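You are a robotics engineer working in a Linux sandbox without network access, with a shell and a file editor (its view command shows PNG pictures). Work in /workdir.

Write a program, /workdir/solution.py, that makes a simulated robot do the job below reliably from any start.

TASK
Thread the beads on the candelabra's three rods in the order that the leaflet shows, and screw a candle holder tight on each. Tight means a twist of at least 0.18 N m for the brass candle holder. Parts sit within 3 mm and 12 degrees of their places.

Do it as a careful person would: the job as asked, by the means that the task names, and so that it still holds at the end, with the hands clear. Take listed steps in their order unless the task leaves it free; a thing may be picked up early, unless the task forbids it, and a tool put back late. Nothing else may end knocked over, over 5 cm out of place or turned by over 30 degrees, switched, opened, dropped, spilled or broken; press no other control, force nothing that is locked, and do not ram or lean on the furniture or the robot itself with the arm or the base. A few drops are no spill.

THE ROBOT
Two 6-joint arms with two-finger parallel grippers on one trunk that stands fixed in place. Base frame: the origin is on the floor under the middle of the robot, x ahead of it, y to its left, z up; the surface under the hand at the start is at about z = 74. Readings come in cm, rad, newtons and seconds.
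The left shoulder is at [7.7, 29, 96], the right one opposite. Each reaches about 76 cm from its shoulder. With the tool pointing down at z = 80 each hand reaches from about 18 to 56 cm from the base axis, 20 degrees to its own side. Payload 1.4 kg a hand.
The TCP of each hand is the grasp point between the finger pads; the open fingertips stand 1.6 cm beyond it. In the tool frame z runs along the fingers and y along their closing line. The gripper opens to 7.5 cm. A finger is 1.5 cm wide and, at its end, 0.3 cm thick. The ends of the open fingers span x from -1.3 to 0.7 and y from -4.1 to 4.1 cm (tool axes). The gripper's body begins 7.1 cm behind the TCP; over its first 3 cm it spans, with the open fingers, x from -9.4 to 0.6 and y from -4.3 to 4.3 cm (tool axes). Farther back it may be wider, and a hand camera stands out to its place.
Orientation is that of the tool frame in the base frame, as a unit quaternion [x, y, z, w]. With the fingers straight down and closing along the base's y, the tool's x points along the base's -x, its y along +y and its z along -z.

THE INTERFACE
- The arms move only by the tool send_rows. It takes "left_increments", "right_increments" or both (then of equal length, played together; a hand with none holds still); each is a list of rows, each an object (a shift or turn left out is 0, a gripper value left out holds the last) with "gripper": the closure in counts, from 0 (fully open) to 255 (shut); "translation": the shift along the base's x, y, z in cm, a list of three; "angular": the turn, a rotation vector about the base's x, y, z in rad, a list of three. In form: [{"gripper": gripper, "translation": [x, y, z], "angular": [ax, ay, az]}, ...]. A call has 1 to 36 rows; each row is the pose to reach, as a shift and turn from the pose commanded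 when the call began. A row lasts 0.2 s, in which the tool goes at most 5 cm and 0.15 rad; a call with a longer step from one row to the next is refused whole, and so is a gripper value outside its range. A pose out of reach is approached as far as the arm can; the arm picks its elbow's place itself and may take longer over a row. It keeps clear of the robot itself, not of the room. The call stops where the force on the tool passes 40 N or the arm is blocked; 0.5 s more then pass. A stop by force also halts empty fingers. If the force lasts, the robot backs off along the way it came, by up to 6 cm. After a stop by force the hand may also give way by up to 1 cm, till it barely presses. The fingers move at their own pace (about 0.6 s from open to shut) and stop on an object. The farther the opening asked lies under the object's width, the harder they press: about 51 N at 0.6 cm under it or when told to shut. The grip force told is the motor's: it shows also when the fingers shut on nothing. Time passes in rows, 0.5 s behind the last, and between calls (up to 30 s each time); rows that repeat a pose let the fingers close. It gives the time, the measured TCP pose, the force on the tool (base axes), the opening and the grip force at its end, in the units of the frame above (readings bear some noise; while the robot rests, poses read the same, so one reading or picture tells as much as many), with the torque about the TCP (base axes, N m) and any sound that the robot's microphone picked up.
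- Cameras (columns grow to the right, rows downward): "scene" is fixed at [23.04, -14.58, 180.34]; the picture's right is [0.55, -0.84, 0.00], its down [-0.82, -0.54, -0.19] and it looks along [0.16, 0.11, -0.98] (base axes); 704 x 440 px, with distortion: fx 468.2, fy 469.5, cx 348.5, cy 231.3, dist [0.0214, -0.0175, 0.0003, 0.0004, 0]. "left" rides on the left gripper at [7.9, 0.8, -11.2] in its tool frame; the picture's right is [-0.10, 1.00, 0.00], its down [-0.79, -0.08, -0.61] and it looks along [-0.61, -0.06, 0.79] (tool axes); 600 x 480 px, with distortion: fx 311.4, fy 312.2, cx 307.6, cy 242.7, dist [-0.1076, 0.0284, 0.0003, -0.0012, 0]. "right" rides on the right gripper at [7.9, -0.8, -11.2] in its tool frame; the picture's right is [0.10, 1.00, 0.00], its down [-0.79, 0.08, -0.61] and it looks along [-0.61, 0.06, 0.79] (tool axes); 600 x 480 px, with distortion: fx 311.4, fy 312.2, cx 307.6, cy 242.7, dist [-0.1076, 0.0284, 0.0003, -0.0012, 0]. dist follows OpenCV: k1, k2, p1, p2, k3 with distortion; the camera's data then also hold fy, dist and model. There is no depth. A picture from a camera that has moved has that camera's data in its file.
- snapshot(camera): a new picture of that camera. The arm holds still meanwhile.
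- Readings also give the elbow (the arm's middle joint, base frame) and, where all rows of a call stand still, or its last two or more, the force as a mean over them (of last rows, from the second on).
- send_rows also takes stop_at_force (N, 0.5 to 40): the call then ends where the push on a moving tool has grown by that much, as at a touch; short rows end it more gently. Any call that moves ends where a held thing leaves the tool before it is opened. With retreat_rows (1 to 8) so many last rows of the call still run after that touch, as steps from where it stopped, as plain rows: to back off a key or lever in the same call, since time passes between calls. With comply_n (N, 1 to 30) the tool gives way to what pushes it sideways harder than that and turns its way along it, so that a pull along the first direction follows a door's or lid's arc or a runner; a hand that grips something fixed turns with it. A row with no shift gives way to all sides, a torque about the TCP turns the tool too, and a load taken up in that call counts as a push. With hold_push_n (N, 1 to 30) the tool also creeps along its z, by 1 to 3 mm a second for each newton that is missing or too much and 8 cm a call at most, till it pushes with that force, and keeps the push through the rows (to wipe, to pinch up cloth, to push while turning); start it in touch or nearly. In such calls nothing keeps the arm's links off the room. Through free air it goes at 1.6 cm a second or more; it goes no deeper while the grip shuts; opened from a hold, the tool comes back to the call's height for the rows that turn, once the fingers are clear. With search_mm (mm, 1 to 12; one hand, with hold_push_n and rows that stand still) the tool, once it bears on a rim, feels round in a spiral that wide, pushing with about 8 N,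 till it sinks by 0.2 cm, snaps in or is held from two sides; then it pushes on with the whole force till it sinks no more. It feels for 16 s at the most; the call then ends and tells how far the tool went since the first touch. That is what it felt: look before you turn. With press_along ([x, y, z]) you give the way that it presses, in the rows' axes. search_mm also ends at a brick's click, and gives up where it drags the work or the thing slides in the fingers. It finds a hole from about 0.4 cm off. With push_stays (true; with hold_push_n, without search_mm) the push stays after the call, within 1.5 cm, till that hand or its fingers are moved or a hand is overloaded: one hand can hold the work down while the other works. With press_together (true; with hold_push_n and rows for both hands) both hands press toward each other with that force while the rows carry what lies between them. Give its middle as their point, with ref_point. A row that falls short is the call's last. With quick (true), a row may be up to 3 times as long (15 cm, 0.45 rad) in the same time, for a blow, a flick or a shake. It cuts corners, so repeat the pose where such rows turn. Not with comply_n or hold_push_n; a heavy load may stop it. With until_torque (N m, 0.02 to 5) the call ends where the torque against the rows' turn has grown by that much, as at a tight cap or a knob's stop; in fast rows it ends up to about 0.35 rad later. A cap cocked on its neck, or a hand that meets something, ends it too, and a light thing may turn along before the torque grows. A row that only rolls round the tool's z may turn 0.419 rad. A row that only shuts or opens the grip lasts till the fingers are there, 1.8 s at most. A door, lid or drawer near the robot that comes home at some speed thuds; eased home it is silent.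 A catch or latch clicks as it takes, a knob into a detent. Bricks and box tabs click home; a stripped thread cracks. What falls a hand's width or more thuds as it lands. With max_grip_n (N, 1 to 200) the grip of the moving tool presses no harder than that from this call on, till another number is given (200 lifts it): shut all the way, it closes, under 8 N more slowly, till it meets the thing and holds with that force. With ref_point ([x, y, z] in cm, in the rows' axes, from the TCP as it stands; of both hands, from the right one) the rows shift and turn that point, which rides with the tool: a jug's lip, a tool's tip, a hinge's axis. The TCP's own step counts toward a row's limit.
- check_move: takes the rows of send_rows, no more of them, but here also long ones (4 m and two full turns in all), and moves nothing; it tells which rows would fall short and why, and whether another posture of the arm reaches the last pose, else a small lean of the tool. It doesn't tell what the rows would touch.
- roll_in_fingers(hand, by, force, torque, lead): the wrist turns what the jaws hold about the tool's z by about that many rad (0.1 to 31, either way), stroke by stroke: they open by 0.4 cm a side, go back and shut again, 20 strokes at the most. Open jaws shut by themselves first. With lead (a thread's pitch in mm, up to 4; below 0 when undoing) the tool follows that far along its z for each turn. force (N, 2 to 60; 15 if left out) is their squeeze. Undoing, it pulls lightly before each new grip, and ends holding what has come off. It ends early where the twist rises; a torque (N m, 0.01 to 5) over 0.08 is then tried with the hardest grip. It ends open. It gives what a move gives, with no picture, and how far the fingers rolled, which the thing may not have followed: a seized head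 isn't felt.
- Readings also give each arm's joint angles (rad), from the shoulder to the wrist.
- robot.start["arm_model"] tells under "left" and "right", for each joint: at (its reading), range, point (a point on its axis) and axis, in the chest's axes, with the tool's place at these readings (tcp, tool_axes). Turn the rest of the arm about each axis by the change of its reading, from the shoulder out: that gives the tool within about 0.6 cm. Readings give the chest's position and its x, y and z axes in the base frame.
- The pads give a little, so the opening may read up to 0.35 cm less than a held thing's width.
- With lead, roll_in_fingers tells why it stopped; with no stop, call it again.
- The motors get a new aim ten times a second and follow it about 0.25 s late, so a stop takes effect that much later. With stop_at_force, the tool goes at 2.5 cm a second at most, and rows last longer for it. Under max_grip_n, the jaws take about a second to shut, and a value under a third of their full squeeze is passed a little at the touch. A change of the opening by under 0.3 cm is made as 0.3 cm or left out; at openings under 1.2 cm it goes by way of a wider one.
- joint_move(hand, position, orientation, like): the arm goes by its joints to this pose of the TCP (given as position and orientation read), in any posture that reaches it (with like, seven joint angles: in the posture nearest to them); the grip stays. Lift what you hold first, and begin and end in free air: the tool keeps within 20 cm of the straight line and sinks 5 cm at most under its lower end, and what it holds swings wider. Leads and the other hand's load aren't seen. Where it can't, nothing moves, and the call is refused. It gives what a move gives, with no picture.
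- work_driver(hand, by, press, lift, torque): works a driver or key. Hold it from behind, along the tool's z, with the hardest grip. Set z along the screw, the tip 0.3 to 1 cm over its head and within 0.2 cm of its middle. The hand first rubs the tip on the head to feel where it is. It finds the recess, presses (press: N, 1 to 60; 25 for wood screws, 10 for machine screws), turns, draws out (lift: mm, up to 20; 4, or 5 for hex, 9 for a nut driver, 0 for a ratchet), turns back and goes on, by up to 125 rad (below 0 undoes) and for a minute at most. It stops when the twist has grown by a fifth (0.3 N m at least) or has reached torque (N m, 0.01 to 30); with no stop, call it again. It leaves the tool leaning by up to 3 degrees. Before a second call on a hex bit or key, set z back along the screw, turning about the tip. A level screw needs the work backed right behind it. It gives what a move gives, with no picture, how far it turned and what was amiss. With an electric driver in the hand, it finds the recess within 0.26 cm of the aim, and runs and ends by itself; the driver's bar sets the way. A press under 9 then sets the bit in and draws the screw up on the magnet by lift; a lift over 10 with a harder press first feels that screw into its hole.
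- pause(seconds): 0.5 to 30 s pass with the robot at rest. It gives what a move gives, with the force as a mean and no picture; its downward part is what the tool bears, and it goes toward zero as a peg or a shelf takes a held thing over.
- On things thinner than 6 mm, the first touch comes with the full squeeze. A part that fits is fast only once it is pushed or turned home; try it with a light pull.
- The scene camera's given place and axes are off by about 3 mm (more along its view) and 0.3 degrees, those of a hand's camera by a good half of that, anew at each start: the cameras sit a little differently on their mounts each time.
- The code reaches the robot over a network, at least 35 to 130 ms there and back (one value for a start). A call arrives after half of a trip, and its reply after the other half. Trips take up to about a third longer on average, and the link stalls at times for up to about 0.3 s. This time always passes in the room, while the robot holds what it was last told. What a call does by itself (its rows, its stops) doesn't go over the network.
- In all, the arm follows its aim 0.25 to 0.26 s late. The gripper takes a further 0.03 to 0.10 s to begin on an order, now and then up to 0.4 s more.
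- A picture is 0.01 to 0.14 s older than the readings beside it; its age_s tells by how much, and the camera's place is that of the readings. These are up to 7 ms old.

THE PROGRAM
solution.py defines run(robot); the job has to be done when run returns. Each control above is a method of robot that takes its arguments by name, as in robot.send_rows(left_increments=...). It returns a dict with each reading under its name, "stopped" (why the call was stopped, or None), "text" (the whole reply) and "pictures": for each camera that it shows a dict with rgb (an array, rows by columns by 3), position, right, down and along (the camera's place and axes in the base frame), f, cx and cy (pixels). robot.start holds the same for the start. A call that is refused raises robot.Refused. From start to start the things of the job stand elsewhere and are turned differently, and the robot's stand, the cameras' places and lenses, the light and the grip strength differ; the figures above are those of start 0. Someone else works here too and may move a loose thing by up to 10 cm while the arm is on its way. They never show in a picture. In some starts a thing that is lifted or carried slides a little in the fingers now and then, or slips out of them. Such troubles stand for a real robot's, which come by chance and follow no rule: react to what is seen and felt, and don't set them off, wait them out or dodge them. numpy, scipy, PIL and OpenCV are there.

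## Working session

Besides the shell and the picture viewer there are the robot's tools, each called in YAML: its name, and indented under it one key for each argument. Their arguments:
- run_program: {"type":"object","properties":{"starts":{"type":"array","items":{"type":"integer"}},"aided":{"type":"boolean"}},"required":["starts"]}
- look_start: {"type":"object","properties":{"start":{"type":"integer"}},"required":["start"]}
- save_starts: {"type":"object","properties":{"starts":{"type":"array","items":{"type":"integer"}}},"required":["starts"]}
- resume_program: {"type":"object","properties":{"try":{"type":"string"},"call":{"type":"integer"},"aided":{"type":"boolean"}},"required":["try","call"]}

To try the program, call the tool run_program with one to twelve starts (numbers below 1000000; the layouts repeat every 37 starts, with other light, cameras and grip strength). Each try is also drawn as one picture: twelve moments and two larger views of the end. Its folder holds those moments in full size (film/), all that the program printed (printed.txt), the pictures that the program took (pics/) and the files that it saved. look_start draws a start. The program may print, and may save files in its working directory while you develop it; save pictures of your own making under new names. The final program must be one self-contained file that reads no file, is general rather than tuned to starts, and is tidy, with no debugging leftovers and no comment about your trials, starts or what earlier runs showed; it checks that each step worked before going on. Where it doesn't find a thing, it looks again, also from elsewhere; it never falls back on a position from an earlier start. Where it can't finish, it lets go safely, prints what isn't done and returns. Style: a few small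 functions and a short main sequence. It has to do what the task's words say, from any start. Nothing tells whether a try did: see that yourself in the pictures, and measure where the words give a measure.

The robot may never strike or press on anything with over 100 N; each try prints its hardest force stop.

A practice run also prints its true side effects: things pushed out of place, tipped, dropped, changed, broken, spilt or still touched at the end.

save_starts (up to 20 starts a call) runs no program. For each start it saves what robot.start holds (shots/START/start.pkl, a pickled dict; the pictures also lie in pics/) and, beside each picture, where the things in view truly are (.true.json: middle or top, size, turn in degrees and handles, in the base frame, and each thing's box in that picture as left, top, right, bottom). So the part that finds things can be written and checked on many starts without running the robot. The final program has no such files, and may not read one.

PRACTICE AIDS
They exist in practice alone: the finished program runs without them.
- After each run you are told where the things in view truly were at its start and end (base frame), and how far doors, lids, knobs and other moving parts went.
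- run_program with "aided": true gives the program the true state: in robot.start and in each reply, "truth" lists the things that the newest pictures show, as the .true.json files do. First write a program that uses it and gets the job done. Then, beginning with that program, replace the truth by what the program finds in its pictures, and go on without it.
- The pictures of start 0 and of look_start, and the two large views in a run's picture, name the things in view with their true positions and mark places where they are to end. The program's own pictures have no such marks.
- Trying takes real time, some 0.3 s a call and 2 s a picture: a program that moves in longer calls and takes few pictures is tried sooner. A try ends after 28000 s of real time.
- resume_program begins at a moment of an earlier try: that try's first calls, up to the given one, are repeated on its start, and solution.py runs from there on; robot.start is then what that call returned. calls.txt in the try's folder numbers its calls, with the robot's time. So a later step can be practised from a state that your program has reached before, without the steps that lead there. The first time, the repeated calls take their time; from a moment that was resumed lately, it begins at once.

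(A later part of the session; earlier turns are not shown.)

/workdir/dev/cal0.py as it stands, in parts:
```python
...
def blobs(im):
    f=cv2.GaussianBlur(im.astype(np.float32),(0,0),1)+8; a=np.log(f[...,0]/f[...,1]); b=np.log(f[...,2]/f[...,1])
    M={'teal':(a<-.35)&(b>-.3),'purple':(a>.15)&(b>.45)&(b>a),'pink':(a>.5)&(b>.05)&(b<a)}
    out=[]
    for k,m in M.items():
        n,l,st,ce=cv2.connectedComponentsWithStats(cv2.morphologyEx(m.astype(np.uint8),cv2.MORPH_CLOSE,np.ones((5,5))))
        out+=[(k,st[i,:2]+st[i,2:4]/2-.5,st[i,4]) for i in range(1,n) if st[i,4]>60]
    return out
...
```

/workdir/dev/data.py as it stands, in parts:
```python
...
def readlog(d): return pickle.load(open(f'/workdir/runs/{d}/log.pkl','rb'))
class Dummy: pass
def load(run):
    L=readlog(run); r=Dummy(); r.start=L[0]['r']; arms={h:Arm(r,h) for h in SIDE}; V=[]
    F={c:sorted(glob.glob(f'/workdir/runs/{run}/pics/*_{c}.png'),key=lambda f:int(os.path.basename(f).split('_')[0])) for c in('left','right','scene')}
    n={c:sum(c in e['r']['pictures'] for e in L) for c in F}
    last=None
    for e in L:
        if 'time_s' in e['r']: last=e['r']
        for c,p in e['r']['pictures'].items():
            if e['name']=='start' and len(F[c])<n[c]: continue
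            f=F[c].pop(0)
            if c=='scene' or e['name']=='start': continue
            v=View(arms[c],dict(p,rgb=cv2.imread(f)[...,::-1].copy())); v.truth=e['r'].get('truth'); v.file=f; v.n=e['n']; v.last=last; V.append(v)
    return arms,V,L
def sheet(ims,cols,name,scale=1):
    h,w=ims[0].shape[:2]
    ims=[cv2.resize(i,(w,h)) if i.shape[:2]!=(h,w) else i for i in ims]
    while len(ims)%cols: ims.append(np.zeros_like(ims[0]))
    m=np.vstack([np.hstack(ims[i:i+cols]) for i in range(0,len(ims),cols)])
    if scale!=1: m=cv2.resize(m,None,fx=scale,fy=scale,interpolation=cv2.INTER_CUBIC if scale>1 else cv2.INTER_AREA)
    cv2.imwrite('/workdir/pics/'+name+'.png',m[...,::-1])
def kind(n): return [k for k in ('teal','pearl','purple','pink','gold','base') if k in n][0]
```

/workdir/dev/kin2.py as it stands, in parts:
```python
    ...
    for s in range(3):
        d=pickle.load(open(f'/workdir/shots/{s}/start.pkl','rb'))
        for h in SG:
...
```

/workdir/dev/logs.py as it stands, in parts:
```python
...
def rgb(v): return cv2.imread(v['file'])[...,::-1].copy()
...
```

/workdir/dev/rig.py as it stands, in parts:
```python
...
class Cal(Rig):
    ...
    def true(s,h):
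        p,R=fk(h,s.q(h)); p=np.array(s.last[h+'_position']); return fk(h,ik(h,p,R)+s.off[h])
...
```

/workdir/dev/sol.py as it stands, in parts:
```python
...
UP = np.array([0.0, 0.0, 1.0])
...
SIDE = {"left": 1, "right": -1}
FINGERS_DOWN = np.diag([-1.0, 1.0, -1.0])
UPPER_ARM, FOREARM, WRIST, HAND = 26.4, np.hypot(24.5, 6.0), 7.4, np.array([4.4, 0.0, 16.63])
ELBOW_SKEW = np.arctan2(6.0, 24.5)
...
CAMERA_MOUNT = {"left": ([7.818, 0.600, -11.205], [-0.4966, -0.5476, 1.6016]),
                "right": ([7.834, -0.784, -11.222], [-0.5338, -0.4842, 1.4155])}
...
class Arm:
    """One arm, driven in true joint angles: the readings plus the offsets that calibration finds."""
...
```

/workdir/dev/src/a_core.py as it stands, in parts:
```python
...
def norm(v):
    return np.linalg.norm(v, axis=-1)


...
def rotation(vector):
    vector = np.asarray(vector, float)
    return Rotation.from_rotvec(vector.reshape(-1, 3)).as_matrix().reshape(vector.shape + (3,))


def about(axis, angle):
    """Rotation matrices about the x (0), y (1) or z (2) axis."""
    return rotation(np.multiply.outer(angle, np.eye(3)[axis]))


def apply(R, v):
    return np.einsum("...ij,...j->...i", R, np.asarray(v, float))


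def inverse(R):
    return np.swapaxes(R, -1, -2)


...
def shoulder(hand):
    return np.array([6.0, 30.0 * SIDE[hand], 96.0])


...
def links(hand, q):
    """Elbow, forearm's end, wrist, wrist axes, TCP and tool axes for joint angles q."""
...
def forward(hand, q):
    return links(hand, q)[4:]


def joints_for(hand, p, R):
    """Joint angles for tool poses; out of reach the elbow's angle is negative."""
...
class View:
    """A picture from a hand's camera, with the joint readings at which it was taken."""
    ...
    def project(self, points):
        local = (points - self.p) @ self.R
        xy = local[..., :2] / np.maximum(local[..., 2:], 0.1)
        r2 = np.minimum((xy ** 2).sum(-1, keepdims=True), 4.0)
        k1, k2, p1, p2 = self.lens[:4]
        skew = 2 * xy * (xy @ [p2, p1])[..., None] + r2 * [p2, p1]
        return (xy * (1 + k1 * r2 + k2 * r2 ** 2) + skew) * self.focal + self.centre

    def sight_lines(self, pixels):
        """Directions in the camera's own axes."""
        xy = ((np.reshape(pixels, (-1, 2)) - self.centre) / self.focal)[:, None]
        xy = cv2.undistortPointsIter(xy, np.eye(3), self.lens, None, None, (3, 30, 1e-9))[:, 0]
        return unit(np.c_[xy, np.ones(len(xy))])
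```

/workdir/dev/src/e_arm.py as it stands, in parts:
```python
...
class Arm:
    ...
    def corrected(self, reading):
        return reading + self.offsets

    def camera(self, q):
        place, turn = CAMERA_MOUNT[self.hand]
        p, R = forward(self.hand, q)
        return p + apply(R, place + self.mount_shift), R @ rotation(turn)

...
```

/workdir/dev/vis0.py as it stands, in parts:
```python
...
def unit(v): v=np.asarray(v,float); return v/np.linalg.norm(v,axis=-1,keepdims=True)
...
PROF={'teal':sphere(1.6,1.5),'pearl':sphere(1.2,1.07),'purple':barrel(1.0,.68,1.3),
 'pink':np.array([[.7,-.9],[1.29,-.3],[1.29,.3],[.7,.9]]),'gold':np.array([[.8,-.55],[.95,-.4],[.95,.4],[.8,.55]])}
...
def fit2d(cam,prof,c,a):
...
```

View /workdir/pics/a.png

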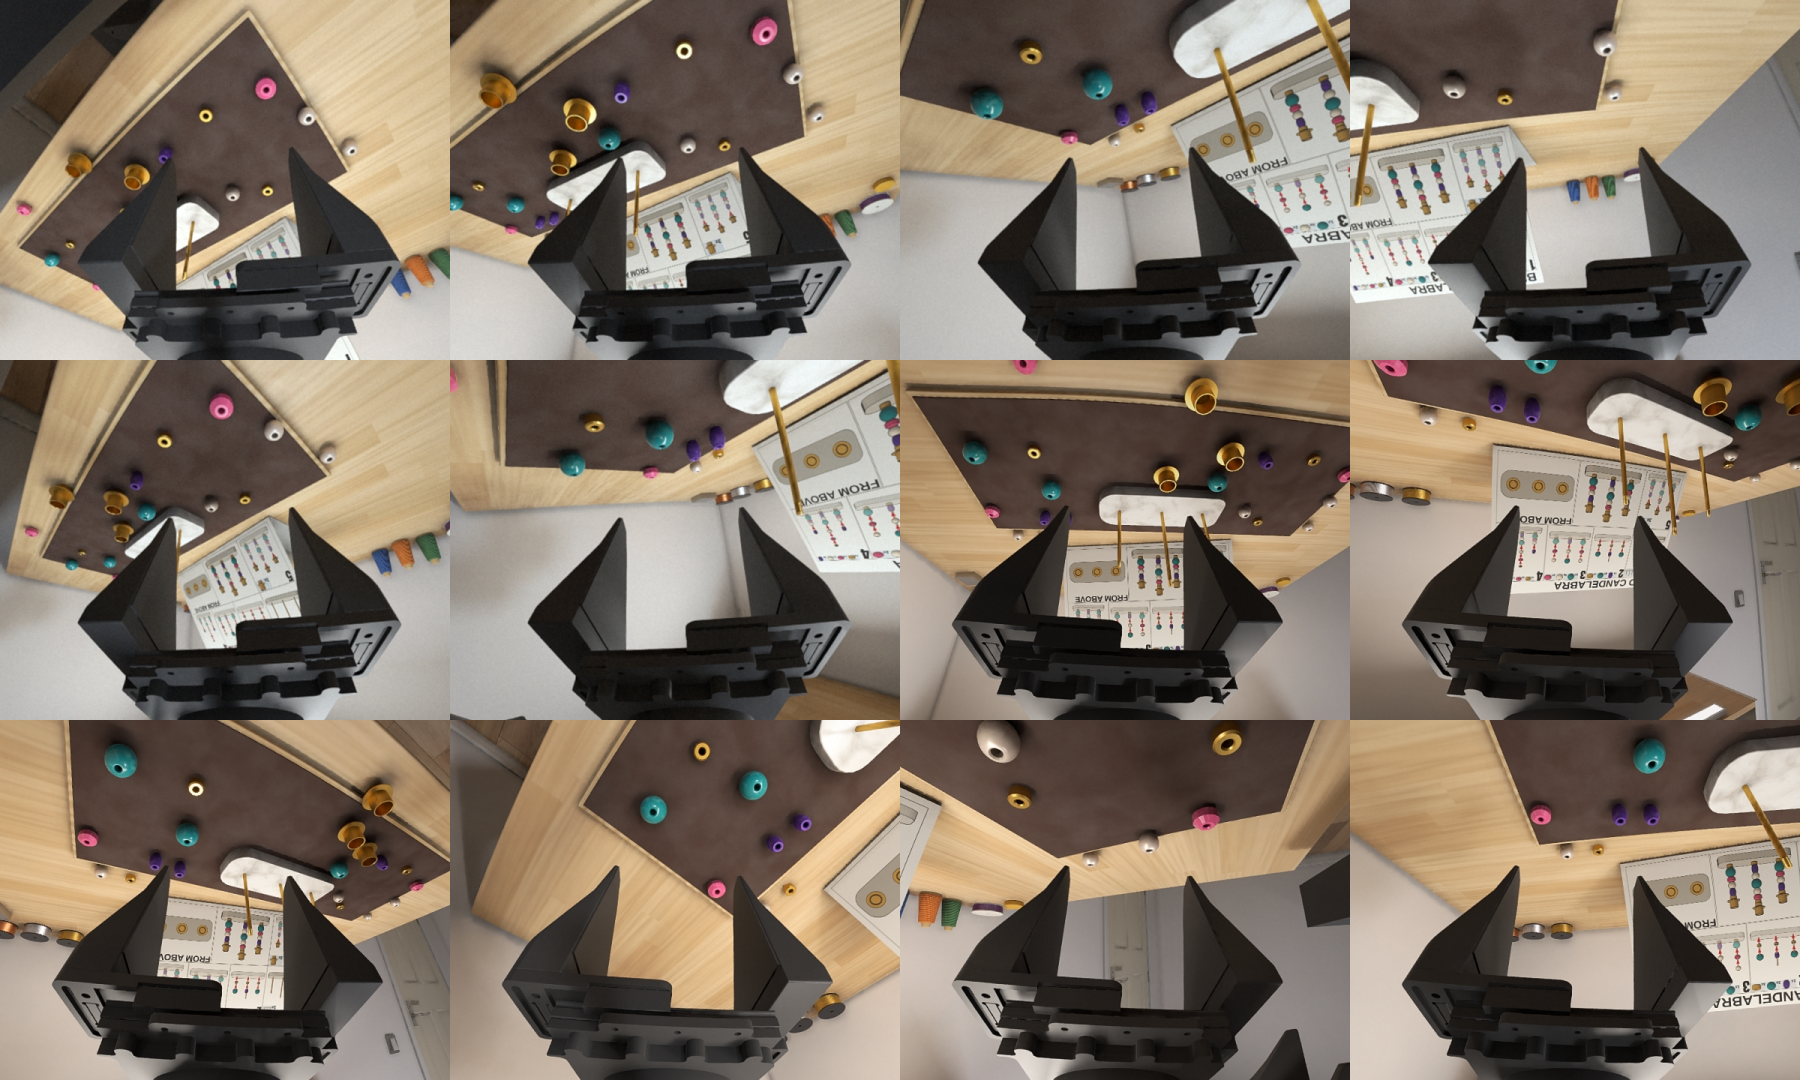

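```bash
cd /workdir; cat > dev/cal3.py <<'EOF'
from data import *
import vis0
from cal0 import blobs
class C2:
    def __init__(s,v): s.v=v; s.img=v.rgb.astype(np.float32)
    def proj(s,P): return s.v.project(np.atleast_2d(P))
def collect(run):
    arms,V,L=load(run); T=L[0]['r']['truth'][1:]; P=np.array([t['centre'] for t in T]); K=[kind(t['name']) for t in T]; obs=[]
    for h,a in arms.items():
        W=[v for v in V if v.arm is a]; m=[]
        for v in W:
            uv=v.project(P); z=(P-v.p)@v.R[:,2]; B=blobs(v.rgb)
            for i in range(len(T)):
                r=vis0.PROF[K[i]][:,0].max()*311/z[i]; c=[(norm(b[1]-uv[i]),b[1]) for b in B if b[0]==K[i] and b[2]>1.8*r*r]
                if c and z[i]>5 and min(x[0] for x in c)<40: m.append((v.reading,P[i],v.sight_lines(min(c,key=lambda x:x[0])[1])[0]))
        Q,X,S=map(np.array,zip(*m))
        def res(x):
            a.mount_shift=x[6:]; p,R=a.camera(Q+x[:6]); return np.r_[(unit(apply(inverse(R),X-p))-S).ravel()*311,x[:6]/.2,x[6:]/.2]
        x=least_squares(res,np.zeros(9),loss='cauchy',f_scale=8).x; x=least_squares(res,x,loss='cauchy',f_scale=2).x; a.offsets=x[:6]; a.mount_shift=x[6:]
        for vi,v in enumerate(W):
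            v.p,v.R=a.camera(a.corrected(v.reading)); c=C2(v); z=(P-v.p)@v.R[:,2]; uv=v.project(P)
            for i,t in enumerate(T):
                if t['tilt'] not in(0,180) or z[i]<5 or not(20<uv[i,0]<580 and 20<uv[i,1]<330): continue
                cc,s=vis0.fit2d(c,vis0.PROF[K[i]],P[i],UP); cc,s=vis0.fit2d(c,vis0.PROF[K[i]],cc,UP)
                if s>.7: obs.append((h,vi,i,v.reading,(cc-v.p)@v.R))
    return P,K,obs
if __name__=='__main__':
    for run in sys.argv[1:]:
        o=collect(run); pickle.dump(o,open(f'/workdir/runs/{run}/obs.pkl','wb')); print(run,len(o[2]))
EOF
cd dev; python3 cal3.py 014_start0 014_start11 014_start12; cat > cal4.py <<'EOF'
from data import *
def gravity(h,q):
    def U(q):
        e,en,w,ax,p,R=links(h,q); m=w+apply(R,[0,0,8.]); return 1.2*(e[...,2]*.5)+1.0*(e[...,2]+en[...,2])/2+.45*en[...,2]+.4*w[...,2]+.75*m[...,2]
    return np.stack([(U(q+1e-4*d)-U(q))/1e-4 for d in np.eye(6)],-1)*.0981
for run in ('014_start0','014_start11','014_start12'):
    P,K,obs=pickle.load(open(f'/workdir/runs/{run}/obs.pkl','rb'))
    for h in SIDE:
        O=[o for o in obs if o[0]==h]; vi=np.array([o[1] for o in O]); I=np.array([o[2] for o in O]); Q=np.array([o[3] for o in O]); S=unit(np.array([o[4] for o in O])); G=gravity(h,Q)
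        mp,mr=CAMERA_MOUNT[h]
        def res(x,use):
            x=x*use; q=Q+x[:6]+G*x[12:18]+(Q-Q.mean(0))*x[18:24]
            p,R=forward(h,q); c=p+apply(R,mp+x[6:9]); R=R@rotation(mr)@rotation(x[9:12])
            sh=shoulder(h); Rb=rotation(np.r_[x[24:26],0]); c=sh+(c-sh)@Rb.T+x[26:29]; R=Rb@R
            d=unit(apply(inverse(R),P[I]-c)); f=d[:,:2]/d[:,2:]*(1+x[29])
            return np.r_[((f-S[:,:2]/S[:,2:])*S[:,2:]).ravel()*311,x/np.r_[[.3]*6,[1]*3,[.03]*3,[.1]*6,[.1]*6,.05,.05,1,1,1,.05]*.3]
        print(run,h,len(O))
        for name,idx in (('off',range(6)),('+mount',range(9)),('+mrot',range(12)),('+grav',range(18)),('+gain',list(range(12))+list(range(18,24))),('+base',list(range(12))+list(range(24,29))),('all',range(30))):
            use=np.zeros(30); use[list(idx)]=1
            s=least_squares(res,np.zeros(30),args=(use,),loss='soft_l1'); e=norm(s.fun[:-30].reshape(-1,2))
            print('  %-7s med %.2f p90 %.2f'%(name,np.median(e),np.percentile(e,90)),s.x[use>0])
EOF
python3 cal4.py
```

```text
014_start0 291
014_start11 292
014_start12 370
014_start0 left 128
  off     med 2.73 p90 7.51 [ 0.03   0.056 -0.047  0.082 -0.004 -0.074]
  +mount  med 2.30 p90 4.60 [ 0.024  0.055  0.002  0.041 -0.002 -0.072 -0.959  0.127 -0.996]
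  +mrot   med 2.38 p90 4.57 [ 0.025  0.055  0.003  0.039 -0.003 -0.073 -1.183  0.185 -1.139  0.007 -0.001 -0.003]
  +grav   med 1.91 p90 4.12 [ 0.021  0.049 -0.025  0.058 -0.004 -0.069 -0.725  0.154 -0.292  0.003  0.003  0.001  0.     0.    -0.    -0.023  0.001  0.   ]
  +gain   med 1.66 p90 3.32 [ 0.001  0.064 -0.054  0.09   0.005 -0.054 -0.279  0.603  0.37  -0.006  0.003 -0.005 -0.022 -0.026 -0.019 -0.03  -0.017 -0.012]
  +base   med 1.12 p90 1.97 [ 0.003  0.025  0.001  0.078 -0.004 -0.054  0.068  0.42  -0.629  0.004 -0.002 -0.007  0.01  -0.028  1.629 -0.231 -0.958]
  all     med 0.92 p90 1.73 [-0.008  0.016  0.019  0.065 -0.003 -0.044  0.082  0.135  0.037  0.005  0.004  0.002  0.    -0.001  0.002 -0.017 -0.006 -0.    -0.01  -0.001 -0.     0.001 -0.015 -0.007 -0.    -0.03   1.659  0.243
 -0.384  0.   ]
014_start0 right 163
  off     med 2.75 p90 6.43 [-0.026 -0.007  0.016  0.013  0.072 -0.04 ]
  +mount  med 2.01 p90 4.01 [-0.038  0.014  0.006  0.014  0.074 -0.03   0.08   0.563 -0.679]
  +mrot   med 2.07 p90 4.08 [-0.035  0.014  0.007  0.011  0.073 -0.037 -0.27   0.436 -0.885  0.011  0.003 -0.003]
  +grav   med 1.72 p90 3.61 [-0.034  0.032  0.004  0.013  0.074 -0.035 -0.111  0.265 -0.888  0.01   0.003 -0.001 -0.     0.001  0.002 -0.003  0.029  0.   ]
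  +gain   med 1.69 p90 3.44 [-0.034  0.024 -0.008  0.019  0.073 -0.034 -0.2    0.235 -0.733  0.011  0.004  0.    -0.005 -0.004  0.002 -0.003  0.011 -0.004]
  +base   med 0.91 p90 1.57 [-0.018  0.017  0.008  0.021  0.08  -0.039  0.14   0.168 -0.287  0.001  0.003  0.001 -0.002 -0.013  0.673 -0.791 -0.041]
  all     med 0.73 p90 1.52 [-0.017  0.006  0.003  0.026  0.08  -0.039  0.166  0.15  -0.048 -0.003  0.004  0.002  0.    -0.001 -0.    -0.005 -0.074  0.    -0.006 -0.008 -0.    -0.     0.024 -0.002 -0.003 -0.014  0.657 -0.863
 -0.039  0.002]
014_start11 left 174
  off     med 1.34 p90 2.89 [ 0.011  0.011 -0.003 -0.008 -0.033 -0.042]
  +mount  med 0.97 p90 2.08 [ 0.005  0.015 -0.001 -0.015 -0.03  -0.037  0.054  0.3   -0.493]
  +mrot   med 0.92 p90 2.01 [ 0.004  0.016 -0.003 -0.014 -0.029 -0.039  0.217  0.243 -0.437 -0.005  0.002 -0.001]
  +grav   med 0.87 p90 1.71 [ 0.005  0.    -0.005 -0.017 -0.029 -0.039  0.131  0.256 -0.384 -0.002  0.001 -0.002 -0.    -0.001 -0.002 -0.002  0.002  0.   ]
  +gain   med 0.86 p90 1.69 [ 0.006  0.008  0.011 -0.024 -0.031 -0.039  0.09   0.25  -0.546 -0.     0.001 -0.002  0.    -0.001 -0.005 -0.002  0.005 -0.   ]
  +base   med 0.81 p90 1.59 [ 0.007  0.014 -0.001 -0.016 -0.03  -0.038  0.261  0.178 -0.305 -0.005  0.    -0.002  0.005 -0.013 -0.335  0.064 -0.119]
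  all     med 0.65 p90 1.36 [ 0.005  0.003 -0.004 -0.015 -0.033 -0.038  0.15   0.224 -0.358 -0.001  0.    -0.002 -0.    -0.001 -0.001 -0.002 -0.05   0.    -0.001 -0.003 -0.    -0.     0.023 -0.001  0.001 -0.016 -0.28   0.063
 -0.33   0.002]
014_start11 right 118
  off     med 2.42 p90 4.58 [ 0.023  0.016 -0.014  0.012 -0.026  0.037]
  +mount  med 1.77 p90 3.71 [ 0.018  0.022 -0.002  0.001 -0.027  0.038 -0.416  0.175 -0.231]
  +mrot   med 1.43 p90 3.36 [ 0.018  0.017  0.003 -0.001 -0.025  0.034 -0.677  0.417 -0.309  0.009 -0.004 -0.009]
  +grav   med 1.47 p90 3.01 [ 0.018  0.022  0.002 -0.003 -0.025  0.033 -0.538  0.402 -0.277  0.008 -0.004 -0.009  0.     0.001  0.    -0.002  0.018  0.   ]
  +gain   med 1.17 p90 2.29 [ 0.016  0.018 -0.013  0.012 -0.024  0.04  -0.25   0.198  0.409 -0.002 -0.001 -0.004 -0.013 -0.024 -0.015 -0.017 -0.008 -0.007]
  +base   med 0.90 p90 1.77 [ 0.007  0.008 -0.001  0.015 -0.025  0.046 -0.377 -0.011 -0.095  0.001  0.003  0.003 -0.002 -0.002  0.471  0.467 -0.363]
  all     med 0.84 p90 1.51 [ 0.008 -0.076  0.052  0.014 -0.025  0.046 -0.312  0.067  0.036  0.001  0.001 -0.     0.    -0.014  0.01  -0.011 -0.033  0.    -0.003 -0.111 -0.004 -0.     0.017 -0.002  0.001  0.001  0.484  0.38
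 -0.404  0.001]
014_start12 left 224
  off     med 1.62 p90 2.96 [ 0.008  0.031 -0.028  0.029  0.004  0.007]
  +mount  med 1.56 p90 2.89 [ 0.009  0.032 -0.025  0.026  0.004  0.006 -0.047 -0.085 -0.108]
  +mrot   med 1.52 p90 2.91 [ 0.009  0.032 -0.024  0.026  0.003  0.007 -0.106 -0.149 -0.164  0.002  0.001  0.003]
  +grav   med 1.33 p90 2.71 [ 0.009  0.024 -0.036  0.022  0.002  0.007  0.003 -0.133 -0.071  0.003  0.002  0.003  0.    -0.    -0.002 -0.005  0.009  0.   ]
  +gain   med 1.24 p90 2.46 [ 0.002  0.032 -0.025  0.023  0.006  0.011  0.015  0.093 -0.039  0.003  0.001 -0.    -0.007 -0.011 -0.01  -0.01   0.003 -0.006]
  +base   med 0.85 p90 1.71 [-0.001  0.022 -0.002  0.014  0.003  0.012  0.117  0.02   0.048  0.002  0.001  0.     0.    -0.02   0.307  0.11  -0.32 ]
  all     med 0.73 p90 1.48 [-0.004  0.003  0.001  0.017  0.003  0.011  0.116  0.064  0.122  0.003  0.002  0.    -0.    -0.002  0.    -0.009 -0.036  0.    -0.002 -0.009 -0.001 -0.     0.009 -0.001 -0.004 -0.021  0.362  0.214
 -0.43   0.007]
014_start12 right 146
  off     med 1.78 p90 3.96 [-0.004  0.012 -0.016  0.015  0.022  0.016]
  +mount  med 1.32 p90 2.95 [-0.006  0.022 -0.009  0.002  0.022  0.015 -0.157  0.085 -0.737]
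  +mrot   med 1.26 p90 2.78 [-0.007  0.021 -0.007  0.001  0.023  0.014 -0.309  0.16  -0.836  0.006 -0.001 -0.003]
  +grav   med 1.23 p90 2.54 [-0.009  0.019 -0.008 -0.002  0.024  0.015 -0.258  0.206 -0.795  0.009 -0.001 -0.003 -0.    -0.    -0.    -0.003  0.019  0.   ]
  +gain   med 1.15 p90 2.04 [-0.007  0.02  -0.008 -0.001  0.023  0.016 -0.187  0.098 -0.654  0.006  0.    -0.001 -0.005 -0.007 -0.006 -0.007  0.008 -0.002]
  +base   med 0.85 p90 1.51 [-0.005  0.019  0.001 -0.001  0.024  0.015 -0.173  0.181 -0.54   0.003  0.001 -0.002 -0.    -0.02  -0.023 -0.174 -0.469]
  all     med 0.73 p90 1.35 [-0.005  0.009  0.004 -0.003  0.024  0.015 -0.126  0.187 -0.122 -0.001  0.    -0.002 -0.    -0.001  0.    -0.006 -0.047 -0.    -0.002 -0.007 -0.001  0.     0.018  0.    -0.001 -0.017 -0.032 -0.143
 -0.161 -0.004]
```

```bash
cd /workdir/dev; cat > cal5.py <<'EOF'
from data import *
from cal4h import gravity
def chain(h,q,D):
    # D: 7x6 small errors before each joint and at the camera
    sh=shoulder(h); n=len(q); p=np.tile(sh,(n,1)); R=np.tile(np.eye(3),(n,1,1))
    def err(i):
        nonlocal p,R; p=p+apply(R,D[i,:3]); R=R@rotation(D[i,3:])
    err(0); R=R@about(2,q[:,0]); p=p+apply(R,[2,0,0]); err(1); R=R@about(1,q[:,1]); p=p+apply(R,[0,0,26.4]); err(2)
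    R=R@about(1,q[:,2]); p=p+apply(R,[0,0,FOREARM]); err(3); R=R@about(1,ELBOW_SKEW+q[:,3]-np.pi); p=p-apply(R,[0,0,7.4]); err(4)
    R=R@about(0,q[:,4]); err(5); R=R@about(2,q[:,5])@FINGERS_DOWN; p=p+apply(R,HAND+CAMERA_MOUNT[h][0]); err(6); return p,R@rotation(CAMERA_MOUNT[h][1])
for run in ('014_start0','014_start11','014_start12'):
    P,K,obs=pickle.load(open(f'/workdir/runs/{run}/obs.pkl','rb')); L=readlog(run)
    for h in SIDE:
        O=[o for o in obs if o[0]==h]; vi=np.array([o[1] for o in O]); I=np.array([o[2] for o in O]); Q=np.array([o[3] for o in O]); S=unit(np.array([o[4] for o in O])); G=gravity(h,Q)
        qs=[];mv=[];prev=None
        for e in L:
            if h+'_position' in e['r']:
                q=joints_for(h,np.array(e['r'][h+'_position']),Rotation.from_quat(e['r'][h+'_orientation']).as_matrix())
                if prev is not None and norm(q-prev)>.01: d=q-prev
                prev=q
            if e['name']=='snapshot' and e['kw']['camera']==h: mv.append(np.tanh(d/.03))
        M=np.array(mv)[vi]
        N=6+42+24+45
        def res(y,idx):
            x=np.zeros(N); x[idx]=y; D=x[6:48].reshape(7,6); g=x[48:72].reshape(4,6)
            q=Q+x[:6]+G*g[0]+M*g[1]+np.tanh(G/.03)*g[2]+(Q-Q.mean(0))*g[3]; c,R=chain(h,q,D)
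            d=unit(apply(inverse(R),(P+x[72:].reshape(15,3))[I]-c)); f=d[:,:2]/d[:,2:]
            return np.r_[((f-S[:,:2]/S[:,2:])*S[:,2:]).ravel()*311,x/np.r_[[.3]*6,np.tile([1,1,1,.03,.03,.03],7),[.05]*24,[.03]*45]*.4]
        print(run,h,len(O))
        r=lambda a,b:list(range(a,b))
        base=r(0,6)+r(42,45)+r(72,N)
        for name,idx in (('shift',r(6,9)),('shift+tilt',r(6,11)),('sh+grav',r(6,9)+r(49,53)),('sh+t+grav',r(6,11)+r(49,53)),('sh+t+grav+back',r(6,11)+r(49,53)+r(54,60)),('sh+t+g+b+sgn',r(6,11)+r(49,53)+r(54,60)+r(63,65)),('DH+g+b',r(6,42)+r(49,53)+r(54,60))):
            s=least_squares(res,np.zeros(len(idx+base)),args=(idx+base,),loss='soft_l1',x_scale='jac',max_nfev=20); e=norm(s.fun[:-N].reshape(-1,2))
            print('  %-15s med %.2f p90 %.2f'%(name,np.median(e),np.percentile(e,90)),(s.x[:len(idx)+9] if name in('sh+t+g+b+sgn','sh+t+grav') else ''))
EOF
sed -n 1,6p cal4.py | grep -v "^for" > cal4h.py; python3 cal5.py
```

```text
014_start0 left 128
  shift           med 1.05 p90 2.17 
  shift+tilt      med 0.93 p90 2.11 
  sh+grav         med 0.91 p90 1.72 
  sh+t+grav       med 0.85 p90 1.82 [ 2.131 -0.051 -0.339  0.001 -0.024 -0.001  0.001 -0.009 -0.025 -0.004  0.004  0.028  0.069 -0.002 -0.047  0.261  0.318 -0.113]
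  sh+t+grav+back  med 0.61 p90 1.21 
  sh+t+g+b+sgn    med 0.54 p90 1.15 [ 1.893 -0.077 -0.425  0.    -0.023 -0.001  0.001 -0.008 -0.018 -0.002 -0.001 -0.    -0.002 -0.001 -0.002 -0.003 -0.002 -0.001  0.005  0.019  0.07  -0.002 -0.051  0.123  0.299 -0.079]
  DH+g+b          med 0.56 p90 1.26 
014_start0 right 163
  shift           med 0.88 p90 1.50 
  shift+tilt      med 0.80 p90 1.45 
  sh+grav         med 0.75 p90 1.49 
  sh+t+grav       med 0.74 p90 1.46 [ 0.783 -0.874 -0.078 -0.    -0.015 -0.001 -0.001 -0.003 -0.018 -0.017  0.007  0.008  0.023  0.081 -0.038  0.08   0.312 -0.159]
  sh+t+grav+back  med 0.50 p90 1.01 
  sh+t+g+b+sgn    med 0.50 p90 0.96 [ 0.783 -0.873  0.038 -0.001 -0.013 -0.001 -0.001 -0.006 -0.012 -0.002 -0.001 -0.     0.    -0.001 -0.001 -0.    -0.001 -0.018  0.002  0.01   0.021  0.082 -0.035  0.072  0.313  0.005]
  DH+g+b          med 0.35 p90 0.80 
014_start11 left 174
  shift           med 0.72 p90 1.39 
  shift+tilt      med 0.71 p90 1.38 
  sh+grav         med 0.68 p90 1.31 
  sh+t+grav       med 0.67 p90 1.25 [-0.338  0.068 -0.267  0.    -0.016 -0.001 -0.002 -0.002 -0.003  0.006  0.004 -0.004 -0.018 -0.029 -0.036  0.071  0.195 -0.323]
  sh+t+grav+back  med 0.50 p90 1.00 
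  sh+t+g+b+sgn    med 0.50 p90 0.96 [-0.201  0.135 -0.221 -0.001 -0.012 -0.001 -0.001 -0.004 -0.003 -0.001  0.    -0.    -0.    -0.001 -0.001 -0.001 -0.001  0.005  0.001 -0.    -0.014 -0.03  -0.037  0.021  0.159 -0.186]
  DH+g+b          med 0.45 p90 0.99 
014_start11 right 118
  shift           med 0.86 p90 1.60 
  shift+tilt      med 0.86 p90 1.59 
  sh+grav         med 0.83 p90 1.39 
  sh+t+grav       med 0.83 p90 1.42 [ 0.436  0.403 -0.14   0.    -0.003 -0.001  0.001 -0.011 -0.014  0.007 -0.006  0.006  0.014 -0.024  0.046 -0.311  0.118  0.313]
  sh+t+grav+back  med 0.61 p90 1.25 
  sh+t+g+b+sgn    med 0.49 p90 1.31 [ 0.402  0.372 -0.016  0.001 -0.004 -0.001 -0.001 -0.005 -0.009 -0.002 -0.001 -0.    -0.001 -0.    -0.    -0.002 -0.001  0.007 -0.    -0.002  0.011 -0.024  0.045 -0.308  0.119  0.387]
  DH+g+b          med 0.51 p90 1.26 
014_start12 left 224
  shift           med 0.79 p90 1.60 
  shift+tilt      med 0.78 p90 1.60 
  sh+grav         med 0.72 p90 1.47 
  sh+t+grav       med 0.69 p90 1.46 [ 0.439  0.076 -0.285 -0.    -0.016 -0.001 -0.001 -0.006 -0.012 -0.003  0.005 -0.002  0.016  0.004  0.013  0.106  0.142  0.253]
  sh+t+grav+back  med 0.45 p90 0.96 
  sh+t+g+b+sgn    med 0.36 p90 0.76 [ 0.3    0.071 -0.17   0.    -0.019 -0.001 -0.002 -0.005 -0.009 -0.002 -0.     0.     0.    -0.001 -0.    -0.002 -0.001 -0.001  0.011 -0.005  0.011  0.003  0.012  0.075  0.106  0.317]
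  DH+g+b          med 0.43 p90 0.87 
014_start12 right 146
  shift           med 0.72 p90 1.37 
  shift+tilt      med 0.70 p90 1.32 
  sh+grav         med 0.67 p90 1.30 
  sh+t+grav       med 0.67 p90 1.25 [ 0.049 -0.176 -0.11   0.001 -0.018 -0.001 -0.001 -0.007 -0.018 -0.005  0.009  0.002 -0.003  0.024  0.017 -0.114  0.194 -0.137]
  sh+t+grav+back  med 0.54 p90 1.21 
  sh+t+g+b+sgn    med 0.51 p90 1.16 [-0.008 -0.139 -0.11   0.    -0.018 -0.    -0.001 -0.005 -0.007 -0.001 -0.    -0.    -0.    -0.001  0.001 -0.001 -0.001 -0.006  0.014 -0.002 -0.003  0.024  0.017 -0.084  0.17  -0.173]
  DH+g+b          med 0.50 p90 1.09 
```

```bash
cd /workdir/dev; cat > col1.py <<'EOF'
from data import *
import vis0,json
from cal3 import C2
import matplotlib
EOF
python3 -c "import matplotlib" 2>&1; cat > col1.py <<'EOF'
from data import *
import vis0,json
from cal3 import C2
from cal0 import blobs
S={k:[] for k in list(vis0.PROF)+['all']}; W=[]
def feat(x): x=np.log(x+6.); return np.stack([x[...,0]-x[...,1],x[...,2]-x[...,1],x[...,1]],-1)
for s in range(40):
    d=pickle.load(open(f'/workdir/shots/{s}/start.pkl','rb')); r=Dummy(); r.start=d
    for h in SIDE:
        v=View(Arm(r,h),d['pictures'][h]); T=json.load(open(f'/workdir/shots/{s}/pics/000_{h}.true.json'))['things']
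        F=feat(cv2.GaussianBlur(v.rgb.astype(np.float32),(0,0),.8)); f=F[:200].reshape(-1,3)
        m=(f[:,0]>.08)&(f[:,0]<.35)&(f[:,1]<-.15)&(f[:,1]>-.5)&(f[:,2]>4.4)
        if m.sum()<3000: continue
        w=np.median(f[m],0); W.append(w); F=F-w; S['all'].append(F[:200:5,::5].reshape(-1,3))
        for t in T:
            k=kind(t['name'])
            if k=='base' or 'box' not in t: continue
            x0,y0,x1,y1=t['box']
            if y1>195 or y0<2 or x0<2 or x1>597: continue
            yy,xx=np.mgrid[:480,:600]; mm=((xx-(x0+x1)/2)/(x1-x0))**2+((yy-(y0+y1)/2)/(y1-y0))**2<.1
            S[k].append(F[mm])
W=np.array(W); print(W.mean(0),W.std(0),W.min(0),W.max(0))
ims=[]
for k,x in S.items():
    x=np.vstack(x); print(k,len(x))
    row=[]
    for (i,j,ri,rj) in ((0,1,(-1.6,1.2),(-1.4,1.4)),(2,1,(-2.2,1.),(-1.2,.6)),(2,0,(-2.2,1.),(-.5,.6))):
        H=np.histogram2d(x[:,j],x[:,i],(140,140),(rj,ri))[0][::-1]; H=np.log1p(H); im=cv2.applyColorMap((255*H/H.max()).astype(np.uint8),cv2.COLORMAP_INFERNO)[...,::-1]; im=cv2.resize(im,(300,300),interpolation=0)
        for t in np.arange(-2,2,.2):
            u=int((t-ri[0])/(ri[1]-ri[0])*300); im[:,u:u+1 if 0<=u<300 else u]=np.maximum(im[:,u:u+1 if 0<=u<300 else u],130 if abs(t)<.01 else 50)
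            u=int((rj[1]-t)/(rj[1]-rj[0])*300); im[u:u+1 if 0<=u<300 else u]=np.maximum(im[u:u+1 if 0<=u<300 else u],130 if abs(t)<.01 else 50)
        cv2.putText(im,k+' '+'abg'[i]+'abg'[j],(5,15),0,.5,(255,255,255)); row.append(im)
    ims.append(np.vstack(row))
sheet(ims,6,'a')
EOF
python3 col1.py
```

```text
Traceback (most recent call last):
  File "<string>", line 1, in <module>
    import matplotlib
ModuleNotFoundError: No module named 'matplotlib'
[ 0.187 -0.283  5.013] [0.027 0.02  0.152] [ 0.116 -0.33   4.541] [ 0.282 -0.227  5.357]
teal 16891
pearl 10715
purple 4669
pink 10736
gold 8844
all 384000
```

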